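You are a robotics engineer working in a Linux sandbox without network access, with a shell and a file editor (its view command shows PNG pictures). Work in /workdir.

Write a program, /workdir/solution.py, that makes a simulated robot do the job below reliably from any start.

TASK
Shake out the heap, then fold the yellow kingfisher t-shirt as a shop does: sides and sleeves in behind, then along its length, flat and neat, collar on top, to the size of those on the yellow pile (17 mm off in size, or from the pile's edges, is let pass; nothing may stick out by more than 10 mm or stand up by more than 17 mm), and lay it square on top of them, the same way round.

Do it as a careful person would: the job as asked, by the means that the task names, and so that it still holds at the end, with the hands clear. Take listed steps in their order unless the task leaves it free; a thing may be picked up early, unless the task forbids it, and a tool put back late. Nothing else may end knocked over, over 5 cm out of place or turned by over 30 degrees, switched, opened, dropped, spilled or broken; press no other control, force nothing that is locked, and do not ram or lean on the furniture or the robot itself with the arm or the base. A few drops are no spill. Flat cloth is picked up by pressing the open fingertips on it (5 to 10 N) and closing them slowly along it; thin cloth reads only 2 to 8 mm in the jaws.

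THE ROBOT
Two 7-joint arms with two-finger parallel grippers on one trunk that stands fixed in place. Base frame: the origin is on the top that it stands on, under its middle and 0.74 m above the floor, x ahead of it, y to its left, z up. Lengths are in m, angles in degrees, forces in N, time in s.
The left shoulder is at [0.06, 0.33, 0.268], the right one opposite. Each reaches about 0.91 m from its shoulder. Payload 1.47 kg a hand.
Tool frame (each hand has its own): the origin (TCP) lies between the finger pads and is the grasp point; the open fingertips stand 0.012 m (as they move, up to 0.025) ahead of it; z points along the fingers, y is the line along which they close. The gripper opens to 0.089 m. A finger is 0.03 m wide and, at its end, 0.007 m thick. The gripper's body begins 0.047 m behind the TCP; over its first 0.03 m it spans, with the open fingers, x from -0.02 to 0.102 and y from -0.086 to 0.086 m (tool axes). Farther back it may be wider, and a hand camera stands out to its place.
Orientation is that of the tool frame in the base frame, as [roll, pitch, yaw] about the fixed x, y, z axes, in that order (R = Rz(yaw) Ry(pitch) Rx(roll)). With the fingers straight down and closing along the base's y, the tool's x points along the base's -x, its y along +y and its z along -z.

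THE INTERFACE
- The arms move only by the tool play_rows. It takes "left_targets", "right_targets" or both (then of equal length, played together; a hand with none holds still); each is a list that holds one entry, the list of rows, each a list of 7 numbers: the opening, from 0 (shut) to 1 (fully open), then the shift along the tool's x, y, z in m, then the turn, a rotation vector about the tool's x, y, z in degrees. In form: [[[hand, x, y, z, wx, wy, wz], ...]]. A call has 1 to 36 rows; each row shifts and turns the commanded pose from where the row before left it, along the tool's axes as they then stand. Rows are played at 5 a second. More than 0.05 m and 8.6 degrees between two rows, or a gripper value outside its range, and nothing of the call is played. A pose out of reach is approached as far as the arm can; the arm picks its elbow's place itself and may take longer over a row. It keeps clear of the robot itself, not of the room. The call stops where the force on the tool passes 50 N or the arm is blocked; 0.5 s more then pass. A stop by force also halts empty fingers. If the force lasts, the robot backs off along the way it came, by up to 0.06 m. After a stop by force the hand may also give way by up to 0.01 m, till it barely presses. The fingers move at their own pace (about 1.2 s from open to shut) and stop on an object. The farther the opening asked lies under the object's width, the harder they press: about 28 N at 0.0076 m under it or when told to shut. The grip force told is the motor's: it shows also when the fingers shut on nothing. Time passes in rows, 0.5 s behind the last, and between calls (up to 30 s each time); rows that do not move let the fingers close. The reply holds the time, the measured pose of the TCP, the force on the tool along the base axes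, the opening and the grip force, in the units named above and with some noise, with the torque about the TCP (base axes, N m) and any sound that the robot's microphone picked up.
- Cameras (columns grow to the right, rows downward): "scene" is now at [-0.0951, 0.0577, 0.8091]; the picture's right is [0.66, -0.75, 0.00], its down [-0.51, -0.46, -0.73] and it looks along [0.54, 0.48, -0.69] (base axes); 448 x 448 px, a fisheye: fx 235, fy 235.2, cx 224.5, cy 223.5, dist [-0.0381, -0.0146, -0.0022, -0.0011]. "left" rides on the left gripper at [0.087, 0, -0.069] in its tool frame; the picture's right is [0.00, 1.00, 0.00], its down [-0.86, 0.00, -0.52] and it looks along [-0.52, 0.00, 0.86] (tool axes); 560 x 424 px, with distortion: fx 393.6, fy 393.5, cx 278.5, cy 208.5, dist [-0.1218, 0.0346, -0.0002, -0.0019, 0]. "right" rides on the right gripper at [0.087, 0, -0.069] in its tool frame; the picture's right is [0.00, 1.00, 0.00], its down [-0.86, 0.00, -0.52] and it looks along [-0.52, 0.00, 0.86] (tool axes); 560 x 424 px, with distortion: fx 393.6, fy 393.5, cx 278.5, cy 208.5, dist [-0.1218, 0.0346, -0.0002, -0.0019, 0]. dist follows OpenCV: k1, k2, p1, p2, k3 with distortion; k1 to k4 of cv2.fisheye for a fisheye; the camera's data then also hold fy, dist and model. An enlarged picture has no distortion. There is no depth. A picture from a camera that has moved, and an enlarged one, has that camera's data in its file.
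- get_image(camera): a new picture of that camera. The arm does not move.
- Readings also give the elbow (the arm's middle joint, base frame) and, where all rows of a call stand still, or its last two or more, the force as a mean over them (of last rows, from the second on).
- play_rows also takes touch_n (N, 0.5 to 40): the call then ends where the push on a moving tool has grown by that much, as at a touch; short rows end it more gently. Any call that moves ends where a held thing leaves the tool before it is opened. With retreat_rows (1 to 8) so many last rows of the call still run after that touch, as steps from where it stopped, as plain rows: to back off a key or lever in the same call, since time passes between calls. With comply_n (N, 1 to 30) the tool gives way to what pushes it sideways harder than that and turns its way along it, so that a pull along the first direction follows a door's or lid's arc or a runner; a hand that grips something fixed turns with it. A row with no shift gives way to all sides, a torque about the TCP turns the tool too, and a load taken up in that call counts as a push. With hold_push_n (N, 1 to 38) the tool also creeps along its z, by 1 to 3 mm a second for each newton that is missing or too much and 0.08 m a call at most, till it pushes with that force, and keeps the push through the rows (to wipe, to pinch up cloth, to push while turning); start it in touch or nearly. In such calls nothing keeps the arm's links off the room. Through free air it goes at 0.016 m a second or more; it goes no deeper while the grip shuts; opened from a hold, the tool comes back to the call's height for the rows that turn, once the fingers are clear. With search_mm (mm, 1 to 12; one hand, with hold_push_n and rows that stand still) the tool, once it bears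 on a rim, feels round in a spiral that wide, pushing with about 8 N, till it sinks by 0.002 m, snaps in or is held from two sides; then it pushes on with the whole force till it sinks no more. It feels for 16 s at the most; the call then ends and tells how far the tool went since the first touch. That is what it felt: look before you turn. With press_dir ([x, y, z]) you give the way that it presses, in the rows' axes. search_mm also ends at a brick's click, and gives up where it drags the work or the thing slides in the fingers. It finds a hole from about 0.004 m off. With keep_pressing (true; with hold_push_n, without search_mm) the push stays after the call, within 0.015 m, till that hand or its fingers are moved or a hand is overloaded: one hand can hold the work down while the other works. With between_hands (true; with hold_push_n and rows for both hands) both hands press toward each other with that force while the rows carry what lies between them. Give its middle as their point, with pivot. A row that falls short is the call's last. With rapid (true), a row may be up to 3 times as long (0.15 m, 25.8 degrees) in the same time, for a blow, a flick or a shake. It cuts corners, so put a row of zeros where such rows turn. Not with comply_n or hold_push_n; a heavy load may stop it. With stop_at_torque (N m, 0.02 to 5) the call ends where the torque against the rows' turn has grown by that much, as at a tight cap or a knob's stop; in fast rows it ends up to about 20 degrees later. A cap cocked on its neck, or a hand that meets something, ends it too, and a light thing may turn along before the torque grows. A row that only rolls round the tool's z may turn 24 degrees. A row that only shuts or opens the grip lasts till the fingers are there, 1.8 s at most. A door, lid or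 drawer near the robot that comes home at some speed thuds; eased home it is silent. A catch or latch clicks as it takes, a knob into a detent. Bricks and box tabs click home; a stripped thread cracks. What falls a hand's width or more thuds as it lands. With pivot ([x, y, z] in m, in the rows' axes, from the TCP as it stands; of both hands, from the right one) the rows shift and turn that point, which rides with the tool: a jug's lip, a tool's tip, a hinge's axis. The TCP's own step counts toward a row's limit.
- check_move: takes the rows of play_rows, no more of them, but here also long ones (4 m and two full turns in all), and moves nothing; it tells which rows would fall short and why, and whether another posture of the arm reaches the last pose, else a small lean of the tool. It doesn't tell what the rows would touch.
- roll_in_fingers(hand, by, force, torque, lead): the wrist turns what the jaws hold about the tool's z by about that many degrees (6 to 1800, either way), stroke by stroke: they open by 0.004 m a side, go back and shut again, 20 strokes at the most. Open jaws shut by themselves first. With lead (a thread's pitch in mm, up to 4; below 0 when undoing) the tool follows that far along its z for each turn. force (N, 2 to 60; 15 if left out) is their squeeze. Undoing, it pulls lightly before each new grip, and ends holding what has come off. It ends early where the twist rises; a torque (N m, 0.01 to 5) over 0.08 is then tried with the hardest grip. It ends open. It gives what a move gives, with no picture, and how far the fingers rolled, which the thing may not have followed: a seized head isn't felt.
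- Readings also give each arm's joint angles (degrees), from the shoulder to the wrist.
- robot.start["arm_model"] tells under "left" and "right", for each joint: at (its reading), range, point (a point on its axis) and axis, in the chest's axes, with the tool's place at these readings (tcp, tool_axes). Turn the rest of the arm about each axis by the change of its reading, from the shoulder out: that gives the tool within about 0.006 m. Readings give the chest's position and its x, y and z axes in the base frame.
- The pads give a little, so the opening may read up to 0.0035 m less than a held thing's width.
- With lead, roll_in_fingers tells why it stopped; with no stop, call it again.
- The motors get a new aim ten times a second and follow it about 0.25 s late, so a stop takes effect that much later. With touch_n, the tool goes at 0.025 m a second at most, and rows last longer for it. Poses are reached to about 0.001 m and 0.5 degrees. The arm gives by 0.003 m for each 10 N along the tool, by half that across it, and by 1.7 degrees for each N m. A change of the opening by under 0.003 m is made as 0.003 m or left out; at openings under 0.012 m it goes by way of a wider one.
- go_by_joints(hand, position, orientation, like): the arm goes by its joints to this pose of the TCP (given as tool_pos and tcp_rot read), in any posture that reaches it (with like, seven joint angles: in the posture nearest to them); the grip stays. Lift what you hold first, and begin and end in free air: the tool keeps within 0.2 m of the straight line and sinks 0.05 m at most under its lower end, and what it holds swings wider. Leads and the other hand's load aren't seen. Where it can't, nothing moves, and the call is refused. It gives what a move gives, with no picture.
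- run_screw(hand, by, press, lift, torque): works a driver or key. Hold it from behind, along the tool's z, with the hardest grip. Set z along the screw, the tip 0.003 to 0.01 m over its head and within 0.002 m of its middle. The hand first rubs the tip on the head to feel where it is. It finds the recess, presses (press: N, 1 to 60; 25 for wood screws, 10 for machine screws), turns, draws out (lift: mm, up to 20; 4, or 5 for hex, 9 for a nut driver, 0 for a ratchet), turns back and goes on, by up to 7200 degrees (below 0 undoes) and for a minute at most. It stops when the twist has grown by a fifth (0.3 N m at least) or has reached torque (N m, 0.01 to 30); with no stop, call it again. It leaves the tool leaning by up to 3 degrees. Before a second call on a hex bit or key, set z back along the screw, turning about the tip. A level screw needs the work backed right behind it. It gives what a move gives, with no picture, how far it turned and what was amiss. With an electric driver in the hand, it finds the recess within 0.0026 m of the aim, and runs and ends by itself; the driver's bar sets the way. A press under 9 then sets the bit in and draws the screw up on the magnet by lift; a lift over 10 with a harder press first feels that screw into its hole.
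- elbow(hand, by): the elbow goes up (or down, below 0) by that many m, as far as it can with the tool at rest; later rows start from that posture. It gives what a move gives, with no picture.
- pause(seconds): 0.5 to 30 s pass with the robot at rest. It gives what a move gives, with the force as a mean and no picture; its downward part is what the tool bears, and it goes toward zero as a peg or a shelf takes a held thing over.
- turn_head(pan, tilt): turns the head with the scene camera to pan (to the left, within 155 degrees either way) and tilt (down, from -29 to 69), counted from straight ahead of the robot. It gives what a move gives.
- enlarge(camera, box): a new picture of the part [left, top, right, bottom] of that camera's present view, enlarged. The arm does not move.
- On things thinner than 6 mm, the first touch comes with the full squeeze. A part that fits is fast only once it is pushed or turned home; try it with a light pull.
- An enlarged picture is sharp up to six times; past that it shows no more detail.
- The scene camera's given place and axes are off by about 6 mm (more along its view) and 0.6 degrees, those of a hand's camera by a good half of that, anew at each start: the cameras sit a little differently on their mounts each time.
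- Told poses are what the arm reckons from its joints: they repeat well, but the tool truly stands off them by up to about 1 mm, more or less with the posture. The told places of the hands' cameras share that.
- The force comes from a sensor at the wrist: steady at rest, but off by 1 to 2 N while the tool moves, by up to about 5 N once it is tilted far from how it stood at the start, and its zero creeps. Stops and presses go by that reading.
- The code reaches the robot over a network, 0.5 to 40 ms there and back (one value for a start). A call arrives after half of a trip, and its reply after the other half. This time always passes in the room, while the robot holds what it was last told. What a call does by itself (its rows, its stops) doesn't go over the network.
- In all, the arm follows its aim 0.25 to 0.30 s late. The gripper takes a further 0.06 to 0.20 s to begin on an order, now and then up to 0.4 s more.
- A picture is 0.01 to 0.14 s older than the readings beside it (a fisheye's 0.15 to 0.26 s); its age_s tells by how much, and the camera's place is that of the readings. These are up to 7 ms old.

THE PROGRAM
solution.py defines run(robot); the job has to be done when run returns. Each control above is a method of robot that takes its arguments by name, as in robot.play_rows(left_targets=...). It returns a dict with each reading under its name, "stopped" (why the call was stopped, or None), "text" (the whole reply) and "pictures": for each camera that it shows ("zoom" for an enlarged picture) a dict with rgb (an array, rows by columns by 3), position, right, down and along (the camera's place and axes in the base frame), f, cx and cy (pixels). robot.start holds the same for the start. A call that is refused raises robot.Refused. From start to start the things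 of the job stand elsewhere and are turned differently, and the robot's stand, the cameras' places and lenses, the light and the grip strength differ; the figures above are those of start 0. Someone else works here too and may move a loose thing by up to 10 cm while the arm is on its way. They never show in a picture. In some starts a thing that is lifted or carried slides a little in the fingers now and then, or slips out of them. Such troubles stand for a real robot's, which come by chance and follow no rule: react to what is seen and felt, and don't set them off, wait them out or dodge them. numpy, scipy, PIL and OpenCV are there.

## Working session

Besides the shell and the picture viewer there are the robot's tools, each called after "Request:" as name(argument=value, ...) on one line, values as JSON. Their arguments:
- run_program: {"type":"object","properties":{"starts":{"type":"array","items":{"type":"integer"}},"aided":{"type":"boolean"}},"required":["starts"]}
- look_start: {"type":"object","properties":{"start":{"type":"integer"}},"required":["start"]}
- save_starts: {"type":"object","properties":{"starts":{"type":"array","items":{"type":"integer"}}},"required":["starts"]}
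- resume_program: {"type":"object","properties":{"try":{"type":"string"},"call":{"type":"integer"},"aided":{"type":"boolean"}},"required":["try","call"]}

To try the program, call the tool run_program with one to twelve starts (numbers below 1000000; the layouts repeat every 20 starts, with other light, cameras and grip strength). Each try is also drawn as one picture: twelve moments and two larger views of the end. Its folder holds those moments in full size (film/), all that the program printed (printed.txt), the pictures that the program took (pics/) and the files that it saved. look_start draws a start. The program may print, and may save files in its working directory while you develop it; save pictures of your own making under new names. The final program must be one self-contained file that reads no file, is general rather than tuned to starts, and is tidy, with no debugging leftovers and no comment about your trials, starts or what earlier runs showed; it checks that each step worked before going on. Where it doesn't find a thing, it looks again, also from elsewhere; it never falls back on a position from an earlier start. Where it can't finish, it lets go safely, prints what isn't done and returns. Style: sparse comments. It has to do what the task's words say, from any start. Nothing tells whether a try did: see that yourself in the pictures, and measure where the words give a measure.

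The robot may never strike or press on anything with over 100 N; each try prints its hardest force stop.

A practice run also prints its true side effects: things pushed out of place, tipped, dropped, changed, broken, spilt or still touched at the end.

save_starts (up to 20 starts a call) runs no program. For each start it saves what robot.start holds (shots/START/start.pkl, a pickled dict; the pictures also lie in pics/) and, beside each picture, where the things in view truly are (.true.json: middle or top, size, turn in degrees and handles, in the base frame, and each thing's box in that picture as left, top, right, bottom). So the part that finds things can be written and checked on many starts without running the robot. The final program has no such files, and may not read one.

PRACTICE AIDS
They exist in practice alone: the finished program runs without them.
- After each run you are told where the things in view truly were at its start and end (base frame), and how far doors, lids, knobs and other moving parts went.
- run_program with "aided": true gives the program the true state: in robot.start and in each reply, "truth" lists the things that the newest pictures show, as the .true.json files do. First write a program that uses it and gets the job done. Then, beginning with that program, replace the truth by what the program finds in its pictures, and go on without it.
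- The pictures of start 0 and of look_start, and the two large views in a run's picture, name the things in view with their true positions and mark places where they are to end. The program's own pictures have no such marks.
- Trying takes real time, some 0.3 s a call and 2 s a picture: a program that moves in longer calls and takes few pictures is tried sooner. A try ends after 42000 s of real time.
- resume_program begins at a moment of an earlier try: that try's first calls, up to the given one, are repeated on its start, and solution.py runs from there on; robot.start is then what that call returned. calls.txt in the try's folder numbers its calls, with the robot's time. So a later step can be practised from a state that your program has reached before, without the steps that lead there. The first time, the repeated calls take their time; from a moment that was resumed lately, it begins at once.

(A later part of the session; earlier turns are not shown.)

```bash
cd /workdir && cat dev/stage.py dev/dbg.py dev/main.py dev/final.py dev/strip.py; sed -n 280,290p dev/job.py
```

```text
def choose_postures(arms, rows, flips, shunned):
    """Start posture and half turn of the wrist for each hand that leave most room along the rows."""
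    options = {}
    for h, path in rows.items():
        mid = heading(path[0][:2] - SHOULDER[h]) + 180
        turns = sorted({nearest(path[0][3] + f, mid) - path[0][3] for f in flips})
        turn, twist = np.array([(f, t) for f in turns for t in (-50, -25, 0, 25, 50, 75)], float).T
        q = arms[h].postures(path[0], path[0][3] + turn, twist)
        room, track = arms[h].follow(q, path, turn)
        cost = 1e-4 * np.abs(twist - 10) + 3e-5 * np.abs(q[:, 6]) + sum(0.015 * (np.abs(twist - t[h]) < 13) for t in shunned)
        options[h] = (q, turn, room, track, cost)
    if len(rows) == 1:
        (h, (q, turn, room, _, cost)), = options.items()
        i = int(np.argmax(np.minimum(room, 0.04) - cost))
        return {h: (q[i], turn[i])}, room[i]
    a, b = options["left"], options["right"]
    gaps = np.array([np.linalg.norm(track[None, :, :, None] - b[3][:, :, None], axis=-1).min(1) for track in a[3]])
    gaps -= Arm.RADII[:, None] + Arm.RADII
    fore = slice(Arm.ELBOW, Arm.HAND)
    links = np.minimum(gaps[:, :, fore].min((2, 3)), gaps[..., fore].min((2, 3)))
    rooms = np.array(np.broadcast_arrays(a[2][:, None], b[2][None], gaps.min((2, 3))))
    score = np.minimum(rooms.min(0), 0.03) + 0.5 * (np.minimum(rooms, 0.04).sum(0) + np.minimum(links, 0.065)) - a[4][:, None] - b[4][None]
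    i, j = np.unravel_index(np.argmax(score), score.shape)
    log("   rooms", rooms[:, i, j].round(3), "links", links[i, j].round(3))
    return {"left": (a[0][i], a[1][i]), "right": (b[0][j], b[1][j])}, rooms[:, i, j].min()

import time as _time, pickle as _pickle
_T0 = _time.time()
_STARTS = {0: [0.5007, -0.003, 0.3144], 1: [0.4618, -0.0264, 0.3261], 2: [0.4627, 0.0064, 0.3609], 3: [0.3878, -0.0519, 0.3375], 4: [0.4627, -0.0102, 0.3358], 5: [0.3859, -0.066, 0.3247], 6: [0.4627, -0.0012, 0.3509], 7: [0.3903, -0.0321, 0.3118], 8: [0.3898, -0.0339, 0.3165], 9: [0.3858, -0.0645, 0.2943], 10: [0.384, -0.0782, 0.3371], 11: [0.4601, -0.046, 0.3534], 12: [0.3847, -0.0723, 0.3281], 13: [0.4584, -0.0595, 0.2746], 14: [0.4626, -0.0163, 0.364], 15: [0.5016, -0.0277, 0.2801], 16: [0.4628, -0.008, 0.2821], 17: [0.4625, -0.0178, 0.3654], 18: [0.389, -0.0469, 0.2867], 19: [0.3897, -0.0384, 0.3253]}
_print = print
DBG = collections.deque(maxlen=3)
def log(*a):
    a = [str(x).replace('np.float64', '') for x in a]
    with open("log.txt", "a") as f:
        _print(*a, file=f)
def which(robot):
    p = np.array(robot.start["right_tool_pos"])
    return min(_STARTS, key=lambda i: np.linalg.norm(p - _STARTS[i]))
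def truth(b):
    for t in (b.last.get("truth") or []):
        if "kingfisher" in t.get("name", ""):
            return t
def show(b, tag="", q=False):
    r = b.last
    log("##", tag, "t=%.1f real=%d" % (r["clock"], _time.time() - _T0), "stop=%s" % r.get("stopped") if r.get("stopped") else "")
    for h in HANDS:
        p = b.pose(h)
        log("   ", h[0], r[h + "_tool_pos"], p[3:6].round().tolist(), "F", r[h + "_ft_force"], "op", r[h + "_opening"], r[h+"_grasp_force"], "elb", r[h+"_elbow"][0], r[h + "_joint angles"] if q else "")
    t = truth(b)
    if t: log("    T", t.get("own_corners"), "neck", t.get("neck"), "open", t.get("lies_open"), "top", t.get("top_z"))
MODEL = {'left': {'at': [48.9, -33.88, -26.42, 123.46, -14.38, 87.72, -152.88], 'range': [[-175.0, 175.0], [-116.0, 118.0], [-175.0, 175.0], [-3.0, 181.0], [-175.0, 175.0], [-95.0, 178.0], [-175.0, 175.0]], 'point': [[0.06, 0.33, 0.0], [0.06, 0.33, 0.0], [-0.0474, 0.4531, 0.2433], [-0.0041, 0.439, 0.2695], [0.3121, 0.2989, 0.3303], [0.3121, 0.2989, 0.3303], [0.3796, 0.2643, 0.2332]], 'axis': [[0.0, 0.0, -1.0], [0.7536, 0.6574, 0.0], [0.3664, -0.42, -0.8303], [0.4321, 0.8671, -0.248], [-0.8895, 0.4551, 0.0414], [0.4555, 0.8903, 0.0002], [0.0014, -0.0009, 1.0]], 'slides': [False, False, False, False, False, False, False], 'tcp': [0.3794, 0.2645, 0.0834], 'tool_axes': [[-1.0, -0.0005, 0.0014], [-0.0005, 1.0, 0.0009], [-0.0014, 0.0009, -1.0]]}, 'right': {'at': [25.79, 4.89, 11.9, 95.12, -0.98, 80.08, -142.15], 'range': [[-175.0, 175.0], [-116.0, 118.0], [-175.0, 175.0], [-3.0, 181.0], [-175.0, 175.0], [-95.0, 178.0], [-175.0, 175.0]], 'point': [[0.06, -0.33, 0.0], [0.06, -0.33, 0.0], [0.0825, -0.3191, 0.292], [0.1239, -0.2871, 0.2876], [0.4018, -0.0731, 0.305], [0.4018, -0.0731, 0.305], [0.4618, -0.0265, 0.208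]], 'axis': [[0.0, 0.0, 1.0], [-0.4351, 0.9004, 0.0], [0.0768, 0.0371, 0.9964], [-0.6107, 0.7917, 0.0176], [0.7781, 0.6041, -0.1721], [-0.6131, 0.79, 0.0008], [-0.0004, 0.0007, -1.0]], 'slides': [False, False, False, False, False, False, False], 'tcp': [0.4617, -0.0264, 0.0582], 'tool_axes': [[-1.0, 0.0006, 0.0004], [0.0006, 1.0, 0.0007], [-0.0004, 0.0007, -1.0]]}}
def dbg_look(b, h):
    b.look(h)

def dump(job, tag):
    p = job.pile
    log("STATE", tag, repr(dict(fix={k: v.round(6).tolist() for k, v in job.fix.items()},
        pile=[p.frame.origin.round(5).tolist(), round(float(p.frame.angle), 3), *map(float, p[1:])], under=job.lower_half and float(job.lower_half))))

def report(job):
    ts = job.last.get("truth") or []
    t = truth(job); p = [x for x in ts if x["name"].startswith("folded")]
    if t and p:
        p = max(p, key=lambda x: x["centre"][2]); f = Frame(p["centre"][:2], p["yaw"] - 90)
        log("REPORT pile", p["centre"], p["yaw"], "corners", (f.of(np.array(t["corners"])[:, :2]) * 1000).round().tolist(),
            "neck", (f.of(t["neck"][:2]) * 1000).round(), "own", (f.of(np.array(t["own_corners"])[:, :2]) * 1000).round().tolist(), "top", t["top_z"], "centre", (f.of(t["centre"][:2]) * 1000).round(), t["centre"][2])

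def end_views(job):
    C = job.pile.frame.origin
    job.look_down(C, [90])
    job.stage({"left": [P(C + [0, -0.25], 0.11, 270, (0, 85), 0.34)] * 2}, (0,)); job.look("left")
    show(job, "end"); report(job)
    job.park()

NAMES = "spread sleeves right left up stack smooth views".split()

def run(robot):
    global RETRIES, ROUNDS
    RETRIES, ROUNDS = 1, 8
    job = Folder(robot)
    job.first, job.final = NAMES.index(FROM), NAMES.index(TO)
    if STATES:
        STATE = min(STATES, key=lambda s: abs(s[0] - robot.start['clock']))[1]
        job.head = job.look("scene"); job.shakes = 1
        job.fix = {k: np.array(v) for k, v in STATE["fix"].items()}
        o, a, *rest = STATE["pile"]; job.pile = Pile(Frame(o, a), *rest)
        job.lower_half = STATE.get("under") or 0.205
        if FROM == "sleeves": job.survey()
    else:
        job.tune_cameras(); job.find_pile(); log([t for t in job.last.get("truth") or [] if t["name"].startswith("folded")][-1:])
    try:
        job.fold_and_stack()
        if job.final >= 6:
            dump(job, "before smooth clock %.1f" % job.last["clock"])
            job.smooth(); end_views(job); log("FAULTS", job.faults())
        else:
            job.survey()
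    except (Upset, robot.Refused) as why:
        log("GAVE UP", why); job.let_go()
    dump(job, "end clock %.1f" % job.last["clock"])


def run(robot):
    folder = Folder(robot)
    try:
        folder.tune_cameras()
        folder.find_pile()
        folder.fold_and_stack()
        folder.smooth()
        faults = folder.faults()
    except (Upset, robot.Refused) as why:
        folder.let_go()
        faults = [f"the shirt is {'not smoothed' if folder.stacked else 'not folded onto the pile'}: {why}"]
    for fault in faults:
        print("Not done:", fault)
import re,ast,sys
D='/workdir/dev/'
src={n:open(D+n+'.py').read() for n in ('base','arm','stage','see','job','final')}
i=src['base'].index('class Bot:'); k=src['base'].index('def P(')
head,bot,pose=src['base'][:i],src['base'][i:k],src['base'][k:]
doc='''"""Folds the heaped yellow t-shirt and lays it on the yellow pile.

The shirt is shaken out by its cuffs, hung by its hem and laid face down. Its sides are folded in to the
pile's width, its shoulders are folded back onto the hem, and both hands carry it to the pile.
"""
'''
s=doc+'\n\n\n'.join(p.strip('\n') for p in (head,src['see'],src['arm'],src['stage'],pose,bot,src['job'],src['final']))+'\n'
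out=[]
for l in s.split('\n'):
    t=l.strip()
    if t.endswith('#DBG') or re.match(r'(log|show|dbg_look)\(',t) or re.match(r'for h in \w+: dbg_look',t): continue
    out.append(re.sub(r'; (log|show|dbg_look)\(.*$','',l))
s='\n'.join(out)
s=s.replace('self.last.get("arm_model", MODEL)','self.last["arm_model"]')
s=s.replace('except self.robot.Refused as why:','except self.robot.Refused:')
tree=ast.parse(s)
names=[n.id for n in ast.walk(tree) if isinstance(n,ast.Name) and isinstance(n.ctx,ast.Load)]+[n.attr for n in ast.walk(tree) if isinstance(n,ast.Attribute) and isinstance(n.ctx,ast.Load)]
for n in ast.walk(tree):
    if isinstance(n,(ast.FunctionDef,ast.ClassDef)) and n.name not in names and n.name not in('run','__init__'): print('unused def',n.name)
    if isinstance(n,ast.Name) and isinstance(n.ctx,ast.Store) and n.id not in names and n.id!='_': print('unused name',n.id)
    if isinstance(n,ast.FunctionDef):
        loads={x.id for x in ast.walk(n) if isinstance(x,ast.Name) and isinstance(x.ctx,ast.Load)}
        for x in ast.walk(n):
            if isinstance(x,ast.Name) and isinstance(x.ctx,ast.Store) and x.id not in loads and x.id!='_': print('unused local',n.name,x.id)
            if isinstance(x,ast.arg) and x.arg not in loads and x.arg!='self': print('unused arg',n.name,x.arg)
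for w in ('log(','show(','dbg','DBG','truth','MODEL','NAMES','dump('):
    for l in s.split('\n'):
        if w in l and 'np.log(' not in l: print('LEFT',l)
print(len(s.split('\n')),'lines; longest',max(map(len,s.split('\n'))))
open(sys.argv[1] if len(sys.argv)>1 else '/workdir/solution.py','w').write(s)
        share = print_share(self.zoom(sheet), sheet); log("print share", share)
        facing = share > 0.004
        self.carry(abreast(lift[1:] + (down if facing else aside), 90), turns); show(self, "hem laid")
        if facing:
            self.drop()
        else:
            self.release(dict.fromkeys(HANDS, 90))
            self.rise()
        return facing

    def lies_flat(self):
```

```bash
cd /workdir && grep -n "STOPPED\|UPSET\|stage room\|package\|hem behind" runs/042_start417/log.txt | cut -c1-260; echo; awk '/^package/{p=1} p{print; n++} n>70{exit}' runs/042_start417/log.txt | cut -c1-330
```

```text
1:stage room 0.082 {'right': ([41.0, -10.0, 0.0, 103.0, -15.0, 100.0, 130.0], (0.0))}
2:stage room 0.100 {'right': ([8.0, -22.0, 0.0, 117.0, 20.0, 82.0, -84.0], (0.0))}
3:stage room 0.055 {'left': ([55.0, -2.0, 0.0, 94.0, -12.0, 104.0, 143.0], (0.0))}
4:stage room 0.078 {'left': ([21.0, -31.0, 0.0, 125.0, 19.0, 79.0, -72.0], (0.0))}
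7:stage room 0.088 {'left': ([-38.0, -21.0, 0.0, 113.0, 16.0, 100.0, -127.0], (0.0))}
8:stage room 0.060 {'left': ([-20.0, -35.0, 0.0, 125.0, 19.0, 97.0, -109.0], (0.0))}
18:stage room 0.088 {'left': ([65.0, -50.0, -25.0, 133.0, -5.0, 79.0, -44.0], (0.0))}
20:stage room 0.035 {'left': ([28.0, -11.0, 0.0, 143.0, -0.0, 48.0, -33.0], (0.0)), 'right': ([92.0, -8.0, -25.0, 139.0, -4.0, 49.0, -24.0], (180.0))}
47:stage room 0.017 {'left': ([15.0, -25.0, 25.0, 153.0, 13.0, 51.0, -60.0], (-180.0)), 'right': ([33.0, -29.0, 0.0, 157.0, -0.0, 51.0, -57.0], (180.0))}
70:stage room 0.006 {'left': ([28.0, -41.0, 25.0, 162.0, 19.0, 57.0, 39.0], (-179.99999999999994)), 'right': ([47.0, 38.0, 0.0, 76.0, 0.0, 66.0, 45.0], (0.0))}
92:stage room 0.040 {'left': ([28.0, 4.0, 0.0, 126.0, -0.0, 50.0, 48.0], (0.0)), 'right': ([19.0, -6.0, 0.0, 138.0, 0.0, 48.0, 48.0], (0.0))}
113:stage room 0.028 {'left': ([0.0, 23.0, 75.0, 121.0, -27.0, 56.0, 100.0], (0.0)), 'right': ([10.0, -20.0, 0.0, 151.0, -0.0, 49.0, 45.0], (0.0))}
147:stage room 0.011 {'left': ([50.0, -3.0, -25.0, 134.0, -2.0, 49.0, 14.0], (0.0)), 'right': ([0.0, 23.0, 75.0, 121.0, -27.0, 56.0, 96.0], (0.0))}
173:stage room 0.012 {'left': ([-14.0, 29.0, 50.0, 103.0, -25.0, 60.0, 130.0], (0.0)), 'right': ([-27.0, 16.0, 50.0, 117.0, -15.0, 54.0, 126.0], (0.0))}
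197:stage room 0.071 {'right': ([39.0, 11.0, 0.0, 116.0, 0.0, 52.0, 46.0], (0.0))}
203:stage room 0.086 {'left': ([-39.0, -23.0, 0.0, 115.0, 16.0, 100.0, -128.0], (0.0))}
204:stage room 0.080 {'left': ([-42.0, -28.0, 0.0, 119.0, 15.0, 103.0, -131.0], (0.0))}
205:stage room 0.059 {'left': ([-21.0, -35.0, 0.0, 125.0, 19.0, 97.0, -109.0], (0.0))}
213:stage room 0.100 {'left': ([36.0, -24.0, 0.0, 121.0, 17.0, 72.0, -58.0], (0.0))}
214:package [ 0.3453 -0.0128] -7.8 0.1884 0.2252
215:hem behind tips 0.00882247508183956 line 0.04382247508183956
217:stage room 0.007 {'left': ([99.0, -46.0, -50.0, 156.0, -38.0, 63.0, 143.0], (180.0)), 'right': ([29.0, -38.0, 25.0, 161.0, 18.0, 56.0, -62.0], (0.0))}
222:STOPPED clock: 310.7
246:STOPPED clock: 311.9
270:UPSET in stack a move ended early (stopped in row 4 (right hand): the force on the tool passed its limit at 73 N (the readings are from after the stop) (hand on the other arm); the commanded pose is now the measured one)
288:stage room 0.100 {'left': ([36.0, -20.0, 0.0, 118.0, 17.0, 71.0, -58.0], (0.0))}
290:stage room 0.015 {'left': ([35.0, 8.0, 0.0, 120.0, -0.0, 51.0, -23.0], (0.0)), 'right': ([80.0, -29.0, -25.0, 155.0, -15.0, 52.0, -60.0], (179.99999999999997))}
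317:stage room 0.017 {'left': ([35.0, 29.0, 0.0, 90.0, 0.0, 60.0, 62.0], (0.0)), 'right': ([12.0, -38.0, 25.0, 161.0, 18.0, 56.0, -5.0], (180.0))}
338:stage room 0.096 {'left': ([50.0, -34.0, 0.0, 129.0, 14.0, 70.0, -43.0], (0.0))}
340:stage room 0.027 {'left': ([14.0, -30.0, 25.0, 156.0, 16.0, 53.0, -7.0], (0.0)), 'right': ([24.0, -14.0, 0.0, 145.0, 0.0, 49.0, -25.0], (0.0))}
365:stage room 0.100 {'left': ([36.0, -24.0, 0.0, 121.0, 17.0, 72.0, -58.0], (0.0))}
367:stage room 0.019 {'left': ([34.0, 11.0, 0.0, 117.0, -0.0, 52.0, 20.0], (0.0)), 'right': ([93.0, -55.0, -50.0, 159.0, -42.0, 69.0, -69.0], (180.00000000000003))}
372:UPSET in spread something hard lies under the fingers
378:STOPPED clock: 444.2

package [ 0.3453 -0.0128] -7.8 0.1884 0.2252
hem behind tips 0.00882247508183956 line 0.04382247508183956
   rooms [0.015 0.013 0.007] links 0.054
stage room 0.007 {'left': ([99.0, -46.0, -50.0, 156.0, -38.0, 63.0, 143.0], (180.0)), 'right': ([29.0, -38.0, 25.0, 161.0, 18.0, 56.0, -62.0], (0.0))}
## pressed t=309.3 real=1736 
    l [0.2623, 0.0736, 0.028] [244.0, 7.0, -3.0] F [-0.4, 1.0, 3.0] op 0.0456 0.1 elb 0.1033 
    r [0.243, -0.0745, 0.0286] [280.0, 8.0, 1.0] F [0.2, -0.7, 2.4] op 0.0468 0.5 elb 0.0519 
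    T [[0.273, -0.009, 0.007], [0.262, 0.03, 0.013], [0.345, -0.023, 0.019], [0.355, 0.043, 0.022]] neck [0.239, 0.001, 0.01] open 0.27 top 0.034
STOPPED clock: 310.7
left_tool_pos: [0.2675, 0.071, 0.029]
left_tcp_rot: [170.7, 0.8, 64.4]
left_ft_force: [1.6, 1.6, 5.6]
left_wrist_torque: [-0.13, -0.16, 0.0]
left_opening: 0.0297
left_grasp_force: 1.0
left_joint angles: [106.4, -4.0, -59.9, 163.0, -31.2, 11.7, 141.0]
left_elbow: [0.1018, 0.311, 0.5621]
right_tool_pos: [0.2436, -0.0723, 0.0284]
right_tcp_rot: [171.0, -0.2, 101.3]
right_ft_force: [-0.4, -0.4, 3.4]
right_wrist_torque: [0.04, 0.06, 0.01]
right_opening: 0.0445
right_grasp_force: 0.1
right_joint angles: [8.6, -6.7, 49.6, 165.6, -6.3, 12.6, -36.9]
right_elbow: [0.054, -0.291, 0.5632]
left joints allow a turn about the tool's z of: [350.0, -30.0]
right joints allow a turn about the tool's z of: [180.0, -140.0]
chest position: [0.0, -0.0002, 0.2681]
chest axes: [[1.0, 0.0, 0.0001], [0.0, 1.0, 0.0], [-0.0001, 0.0, 1.0]]
head pan, tilt: [0.1, 62.1]
stops so far: 1, the hardest at 66 N
stopped in row 4 (right hand): the force on the tool passed its limit at 66 N (the readings are from after the stop) (hand on the other arm); the commanded pose is now the measured one
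STOPPED clock: 311.9
left_tool_pos: [0.2751, 0.0688, 0.0305]
left_tcp_rot: [168.1, 0.9, 63.9]
left_ft_force: [0.8, 1.0, 6.3]
left_wrist_torque: [-0.09, 0.01, -0.01]
left_opening: 0.0059
left_grasp_force: 10.9
left_joint angles: [104.0, -2.9, -59.2, 162.9, -37.7, 8.8, 145.5]
left_elbow: [0.101, 0.3067, 0.562]
right_tool_pos: [0.249, -0.072, 0.0287]
right_tcp_rot: [170.4, -0.3, 101.4]
right_ft_force: [-1.5, 0.4, 4.6]
right_wrist_torque: [0.04, -0.07, 0.01]
right_opening: 0.0361
right_grasp_force: 0.0
right_joint angles: [6.9, -6.2, 50.0, 165.3, -9.3, 11.9, -35.4]
right_elbow: [0.057, -0.29, 0.563]
left joints allow a turn about the tool's z of: [350.0, -30.0]
right joints allow a turn about the tool's z of: [180.0, -150.0]
chest position: [0.0, -0.0002, 0.2681]
chest axes: [[1.0, 0.0, 0.0001], [0.0, 1.0, 0.0], [-0.0001, 0.0, 1.0]]
head pan, tilt: [0.1, 62.1]
stops so far: 2, the hardest at 73 N
stopped in row 4 (right hand): the force on the tool passed its limit at 73 N (the readings are from after the stop) (hand on the other arm); the commanded pose is now the measured one
UPSET in stack a move ended early (stopped in row 4 (right hand): the force on the tool passed its limit at 73 N (the readings are from after the stop) (hand on the other arm); the commanded pose is now the measured one)
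## upset t=311.9 real=1792 stop=stopped in row 4 (right hand): the force on the tool passed its limit at 73 N (the readings are from after the stop) (hand on the other arm); the commanded pose is now the measured one
    l [0.2751, 0.0688, 0.0305] [244.0, 10.0, -6.0] F [0.8, 1.0, 6.3] op 0.0059 10.9 elb 0.101 [104.0, -2.9, -59.2, 162.9, -37.7, 8.8, 145.5]
    r [0.249, -0.072, 0.0287] [281.0, 9.0, 2.0] F [-1.5, 0.4, 4.6] op 0.0361 0.0 elb 0.057 [6.9, -6.2, 50.0, 165.3, -9.3, 11.9, -35.4]
    T [[0.273, -0.005, 0.009], [0.265, 0.031, 0.014], [0.343, -0.022, 0.019], [0.354, 0.043, 0.021]] neck [0.243, 0.002, 0.018] open 0.26 top 0.033
wood scene 0.063
## survey t=321.0 real=1859 
    l [0.4003, 0.4702, 0.3005] [180.0, 0.0, 0.0] F [0.1, 0.2, 0.2] op 0.0316 0.1 elb 0.0039 
    r [0.4002, -0.4696, 0.2998] [180.0, 0.0, 0.0] F [0.2, 0.2, 0.2] op 0.0319 0.0 elb 0.0042 
    T [[0.275, -0.007, 0.009], [0.261, 0.03, 0.01], [0.346, -0.024, 0.02], [0.357, 0.042, 0.023]] neck [0.239, 0.001, 0.006] open 0.27 top 0.035
STATE before spread clock 321.0 {'fix': {'scene': [-0.011212, 0.006899, -0.004225, -0.000213, 0.002269, 0.003809], 'left': [-0.001561, -0.002171, 0.000986, -0.004415, 0.00342, 0.008855], 'right': [0.002312, 0.002072, -0.000283, 0.001509, -0.001691, 0.004853]}, 'pile': [[0.3349, 0.40731], -0.185, 0.22177529465784457, 0.1815100710
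wood scene 0.065
## survey t=321.0 real=1861 
    l [0.4003, 0.4702, 0.3005] [180.0, 0.0, 0.0] F [0.1, 0.2, 0.2] op 0.0316 0.1 elb 0.0039 
    r [0.4002, -0.4696, 0.2998] [180.0, 0.0, 0.0] F [0.2, 0.2, 0.2] op 0.0319 0.0 elb 0.0042 
```

```bash
cd /workdir && cat dev/see.py
```

```text
CELL = 0.001
CORNER = np.array([0.0, -0.5])
CELLS = (700, 1200)
GRID = np.stack(np.indices(CELLS), -1) * CELL + CORNER


def plan_view(cam, image, z=0.0):
    """The image as it would look from straight above if all lay at height z, and where it is known."""
    coarse = np.stack(np.indices((CELLS[0] // 10 + 1, CELLS[1] // 10 + 1)), -1) * 10 * CELL + CORNER
    uv = cam.project(np.dstack([coarse, np.full(coarse.shape[:2], z)])).astype(np.float32)
    at = (np.indices(CELLS) / 10).astype(np.float32)
    uv = np.dstack([ndimage.map_coordinates(uv[..., k], at, order=1) for k in (0, 1)])
    flat, known = (cv2.remap(a.astype(np.float32), uv, None, cv2.INTER_LINEAR) for a in (image, cam.clear))
    return flat, known > 0.99


def table_texture(cam):
    rgb, known = plan_view(cam, cam.rgb)
    soft = cv2.GaussianBlur(rgb, (0, 0), 2) + 4
    tint = soft / soft.sum(2, keepdims=True)
    near = known & (GRID[..., 0] < 0.5)
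    yellow = yellowness(soft)
    plain = near & (yellow < np.median(yellow[near]))
    bare = known & (np.linalg.norm(tint - np.median(tint[plain], 0), axis=2) < 0.06)
    grey = np.log(rgb.mean(2) + 8)
    detail = cv2.GaussianBlur(grey, (0, 0), 1.5) - cv2.GaussianBlur(grey, (0, 0), 7)
    return detail * bare, ndimage.minimum_filter(bare, 65)


def matches(a, b, half=24, reach=24):
    """Places where two cameras show the same patch of the table."""
    (da, good_a), (db, good_b) = a, b
    out = []
    for i in range(60, 540, 25):
        for j in range(60, CELLS[1] - 60, 25):
            if not (good_a[i, j] and good_b[i, j]):
                continue
            wide = half + reach
            score = cv2.matchTemplate(db[i - wide:i + wide + 1, j - wide:j + wide + 1],
                                      da[i - half:i + half + 1, j - half:j + half + 1], cv2.TM_CCOEFF_NORMED)
            k, m = np.unravel_index(np.argmax(score), score.shape)
            if score[k, m] < 0.6 or not (0 < k < 2 * reach and 0 < m < 2 * reach):
                continue
            fine = [0.5 * (s[0] - s[2]) / (s[0] - 2 * s[1] + s[2] - 1e-9) for s in (score[k - 1:k + 2, m], score[k, m - 1:m + 2])]
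            out.append([GRID[i, j], GRID[i, j] + (np.array([k, m]) - reach + fine) * CELL])
    return np.array(out).reshape(-1, 2, 2)


def calibrate(cams):
    """Corrections of the camera mounts that make all views of the table agree."""
    names = ("scene", *HANDS)
    textures = [table_texture(c) for c in cams]
    pairs = []
    for i, j in zip(*np.triu_indices(len(cams), 1)):
        found = matches(textures[i], textures[j]) if cams[j].name != "scene" else []
        if len(found):
            pairs.append([(cams[k], np.c_[found[:, n], np.zeros(len(found))] - cams[k].pos) for n, k in enumerate((i, j))])
    spread = np.outer([1, 0.6, 0.6], [0.006] * 3 + [0.01] * 3)

    def landing(cam, rays, fixes):
        true = cam.corrected(fixes[names.index(cam.name)])
        d = rays @ cam.R.T @ true.R
        return true.pos[:2] - d[:, :2] * (true.pos[2] / d[:, 2:])

    def misfit(x):
        fixes = x.reshape(3, 6) * spread
        return np.concatenate([x] + [(landing(*a, fixes) - landing(*b, fixes)).ravel() / 0.001 for a, b in pairs])

    x = least_squares(misfit, np.zeros(18), loss="soft_l1").x
    fit = least_squares(misfit, x, loss="cauchy")
    log("calibration", len(fit.fun) // 2, "median mm", np.median(np.abs(fit.fun[18:])).round(2), fit.x.round(1))
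    return dict(zip(names, fit.x.reshape(3, 6) * spread))


def yellowness(rgb):
    r, g, b = np.moveaxis(np.asarray(rgb, np.float32), -1, 0)
    return (np.minimum(r, g) - b) / (np.maximum(r, g) + 6)


def yellow(cam):
    """Above 0 where the picture shows the shirts' colour, in light, in shade or in glare."""
    r, g, b = np.moveaxis(cv2.GaussianBlur(cam.rgb.astype(np.float32), (0, 0), 0.6), -1, 0)
    depth = g - b - 0.6 * np.abs(r - g)
    purity = depth / (g + 6)
    sure = (purity > 0.42) & (depth > 35)
    usual, tone = (np.percentile(depth[sure], 70), np.median(purity[sure])) if sure.sum() > 200 else (150, 0.55)
    lit = np.minimum(depth / usual - 0.5, np.maximum(purity - tone + 0.22, (g - 200) / 100))
    shaded = np.minimum(purity - np.clip(tone - 0.14, 0.36, 0.46), depth / usual - 0.35)
    glare = np.min([g - 230, g - b - 30, 0.35 * (g - b) - (r - g)], 0) / 100 - (cam.name != "scene")
    return np.max([lit, shaded, glare], 0)


def blue(cam, tail=False):
    """Where the picture shows the bird's blue, or just the teal of its tail."""
    r, g, b = np.moveaxis(cv2.GaussianBlur(cam.rgb.astype(np.float32), (0, 0), 1), -1, 0)
    if tail:
        return (r < 0.6 * g) & (b > 0.75 * g) & (b < 1.12 * g) & (g > 45)
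    return (b > 1.3 * r) & (b > g) & (b > 60)


def print_share(cam, points, tail=False):
    inside = np.zeros(cam.rgb.shape[:2], np.uint8)
    cv2.fillConvexPoly(inside, cv2.convexHull(cam.project(points).round().astype(np.int32)), 1)
    return blue(cam, tail)[inside > 0].mean()


def blobs(mask, least=0.004):
    """Outlines of the mask's parts in m, the largest first."""
    mask = cv2.morphologyEx(mask.astype(np.uint8), cv2.MORPH_OPEN, np.ones((3, 3), np.uint8))
    mask = cv2.morphologyEx(mask, cv2.MORPH_CLOSE, cv2.getStructuringElement(cv2.MORPH_ELLIPSE, (9, 9)))
    found = cv2.findContours(mask, cv2.RETR_EXTERNAL, cv2.CHAIN_APPROX_NONE)[0]
    found = sorted((c for c in found if cv2.contourArea(c) * CELL**2 > least), key=cv2.contourArea, reverse=True)
    return [c[:, 0, ::-1] * CELL + CORNER for c in found]


def cells(points):
    return tuple(np.round((points - CORNER) / CELL).astype(int).T)


def filled(outline, grow=0.0):
    mask = np.zeros(CELLS, np.uint8)
    pts = np.round((outline - CORNER) / CELL).astype(np.int32)[:, ::-1].copy()
    cv2.fillPoly(mask, [pts], 1)
    if grow:
        cv2.polylines(mask, [pts], True, int(grow > 0), int(2 * abs(grow) / CELL))
    return mask > 0


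def hull(points):
    corners = cv2.convexHull(points.astype(np.float32))[:, 0]
    return np.vstack([np.linspace(a, b, int(np.linalg.norm(b - a) / CELL) + 1, endpoint=False)
                      for a, b in zip(corners, np.roll(corners, -1, 0))])


def raised(points, z):
    return np.c_[points, np.full(len(points), z)]


def cloth_mask(cam, z):
    score, known = plan_view(cam, yellow(cam), z)
    return (score > 0) & known


def on_board(cam, outline, z):
    rgb, known = plan_view(cam, cam.rgb, z)
    ring = rgb[filled(outline, 0.015) & ~filled(outline, 0.005) & known]
    return len(ring) > 0 and np.mean(ring[:, 0] > 0.97 * ring[:, 1]) > 0.5


def bare_share(cam, region, z):
    """How much of the region shows a colour other than the shirts'."""
    rgb, known = plan_view(cam, cam.rgb, z)
    bare = ~cloth_mask(cam, z) & (np.ptp(rgb, axis=2) > 0.15 * rgb.max(2)) & (rgb.max(2) > 45)
    return (bare & region & known).sum() / max((region & known).sum(), 1)


def same_shape(a, b):
    """Whether two outlines differ by little more than a shift and a turn."""
    a, b = (o - GRID[filled(o)].mean(0) for o in (a, b))
    turned = [Frame((0, 0), angle).of(a) for angle in range(-30, 31, 2)]
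    return min(max(cKDTree(p).query(q)[0].max() for p, q in ((t, b), (b, t))) for t in turned) < 0.018


def height_of(top, other, outline, z):
    """Height at which two cameras agree best on what the first shows inside the outline."""
    px = top.project(raised(GRID[filled(outline, -0.015)][::7], z))
    tints = [cv2.GaussianBlur(yellowness(c.rgb), (0, 0), 1) for c in (top, other)]

    def sample(k, at):
        return ndimage.map_coordinates(tints[k], at.T[::-1], order=1, mode="nearest")

    heights = np.arange(0.0, 0.15, 0.001)
    fits = [np.corrcoef(sample(0, px), sample(1, other.project(top.on_plane(px, h))))[0, 1] for h in heights]
    log("height", heights[np.argmax(fits)], max(fits))
    return heights[np.argmax(fits)]


class Frame:
    """Axes on the table: u along the angle, v to its left."""

    def __init__(self, origin, angle):
        self.origin, self.angle = np.array(origin, float), angle
        self.U, self.V = unit(angle), unit(angle + 90)

    def at(self, u, v):
        return self.origin + u * self.U + v * self.V

    def of(self, xy):
        return (np.asarray(xy) - self.origin) @ np.array([self.U, self.V]).T


def edge_line(uv, side, low, high):
    """Slope and offset of the outline's left (1) or right (-1) edge between two values of u."""
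    u = np.arange(low, high, 0.004)
    v = np.array([side * (side * uv[np.abs(uv[:, 0] - at) < 0.002, 1]).max(initial=-1) for at in u])
    keep = np.abs(v) < 1
    if keep.sum() < 4:
        raise Upset("the shirt does not have the expected outline")
    for _ in range(3):
        line = np.polyfit(u[keep], v[keep], 1)
        off = np.abs(np.polyval(line, u) - v)
        keep = off <= max(0.0015, np.percentile(off, 70))
    return line


def folded_shirt(cam, outline, z):
    """Middle and axis (from the collar to the fold, where the bird lies), length and width of a folded shirt."""
    middle, (a, b), angle = cv2.minAreaRect(outline.astype(np.float32))
    f = Frame(middle, nearest(angle + 90 * (b > a), 0, 180))
    bird = GRID[filled(outline) & (plan_view(cam, blue(cam), z)[0] > 0.5)]
    f = Frame(middle, f.angle + 180 * (f.of(bird)[:, 0].sum() < 0))
    uv = f.of(outline)
    slopes = [edge_line(uv, s, -0.075, 0.085)[0] for s in (1, -1)] + [-edge_line(uv[:, ::-1], 1, -0.07, 0.07)[0]]
    f = Frame(middle, nearest(f.angle + math.degrees(np.median(slopes)), 0))
    uv = f.of(outline)
    left, right = (edge_line(uv, s, -0.075, 0.085)[1] for s in (1, -1))
    fold, tips = edge_line(uv[:, ::-1], 1, -0.07, 0.07)[1], uv[:, 0].min()
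    return Frame(f.at((fold + tips) / 2, (left + right) / 2), f.angle), fold - tips, left - right


def edge_at(uv, side, u, reach=0.01):
    return np.polyval(edge_line(uv, side, u - reach, u + reach + 1e-6), u)


def corners_of(outline, reach=25, widest=128):
    """Indices of the outline's outward corners."""
    back, ahead = (np.roll(outline, k, 0) - outline for k in (reach, -reach))
    turn = back[:, 0] * ahead[:, 1] - back[:, 1] * ahead[:, 0]
    angle = np.degrees(np.arctan2(np.abs(turn), (back * ahead).sum(1)))
    angle[~filled(outline)[cells(outline + (back + ahead) / 3)]] = 180
    angle += 1e-6 * np.arange(len(angle))
    return np.flatnonzero((angle < widest) & (angle == ndimage.minimum_filter1d(angle, 2 * reach, mode="wrap")))


def find_hem(outline):
    """Frame at the middle of a straight edge as long as the hem, with u into the cloth, and half its length."""
    inside = GRID[filled(outline)][::5]
    best, found = 0.26, None
    for a, b in itertools.permutations(outline[np.union1d(corners_of(outline), corners_of(outline, 45))], 2):
        half = np.linalg.norm(a - b) / 2
        if not 0.85 < half / HEM_HALF < 1.08:
            continue
        f = Frame((a + b) / 2, heading(a - b) - 90)
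        u, v = f.of(inside).T
        band = (u > 0) & (u < 0.07) & (np.abs(v) < half)
        stray = (u < 0.07) & (np.abs(v) < half + 0.08) & ~band
        misfit = abs(1 - (band.sum() - stray.sum()) * 5 * CELL**2 / (0.14 * half)) + abs(1 - half / HEM_HALF)
        if misfit < best:
            best, found = misfit, (f, half)
    log("hem misfit", round(best, 2))
    return found


def body_of(outline, upto):
    """Frame at the middle of the near edge, along the sides as far as u = upto; the width and the length."""
    f = Frame((outline[:, 0].min(), outline[:, 1].mean()), 0)
    for _ in range(3):
        left, right = (edge_line(f.of(outline), s, 0.025, upto) for s in (1, -1))
        f = Frame(f.at(0, (left[1] + right[1]) / 2), f.angle + math.degrees(math.atan((left[0] + right[0]) / 2)))
        width = np.polyval(left - right, upto / 2)
        f = Frame(f.at(edge_at(f.of(outline)[:, ::-1], -1, 0, 0.4 * width), 0), f.angle)
    return f, width, f.of(outline)[:, 0].max()


def far_ends(outline, clearance, hem, kept):
    """Two corners for the left and the right hand, each with the heading into the cloth.

    These are the cuffs if the hem is known; else the corner at the place `kept` and the one that hung
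    lowest, which lies farthest ahead or behind; else those farthest apart.
    """
    points = outline[::3]
    worth = np.zeros(len(points))
    worth[corners_of(outline, 15, 135) // 3] = 0.03
    worth[corners_of(outline, 25, 115) // 3] = 0.07
    worth = ndimage.maximum_filter1d(worth, 7, mode="wrap") - (points[:, 0] > 0.535) - (points[:, 0] < 0.12)
    worth -= clearance(points) < 0.025
    left, right = (worth - (np.linalg.norm(points - SHOULDER[h], axis=1) < 0.25) for h in HANDS)
    apart = points[:, None] - points
    score = np.linalg.norm(apart, axis=2)
    if hem:
        score = np.abs(apart @ hem[0].V)
    elif kept is not None:
        pair = np.abs(points[:, :1] - kept[0]) - np.linalg.norm(points - kept, axis=1)
        score = np.maximum(pair, pair.T) - (score < 0.17)
    score += left[:, None] + right - (apart @ unit(80) < 0)
    inside = GRID[filled(outline)]
    ends = points[list(np.unravel_index(np.argmax(score), score.shape))]
    return [(p, heading(inside[np.linalg.norm(inside - p, axis=1) < 0.035].mean(0) - p)) for p in ends]
```

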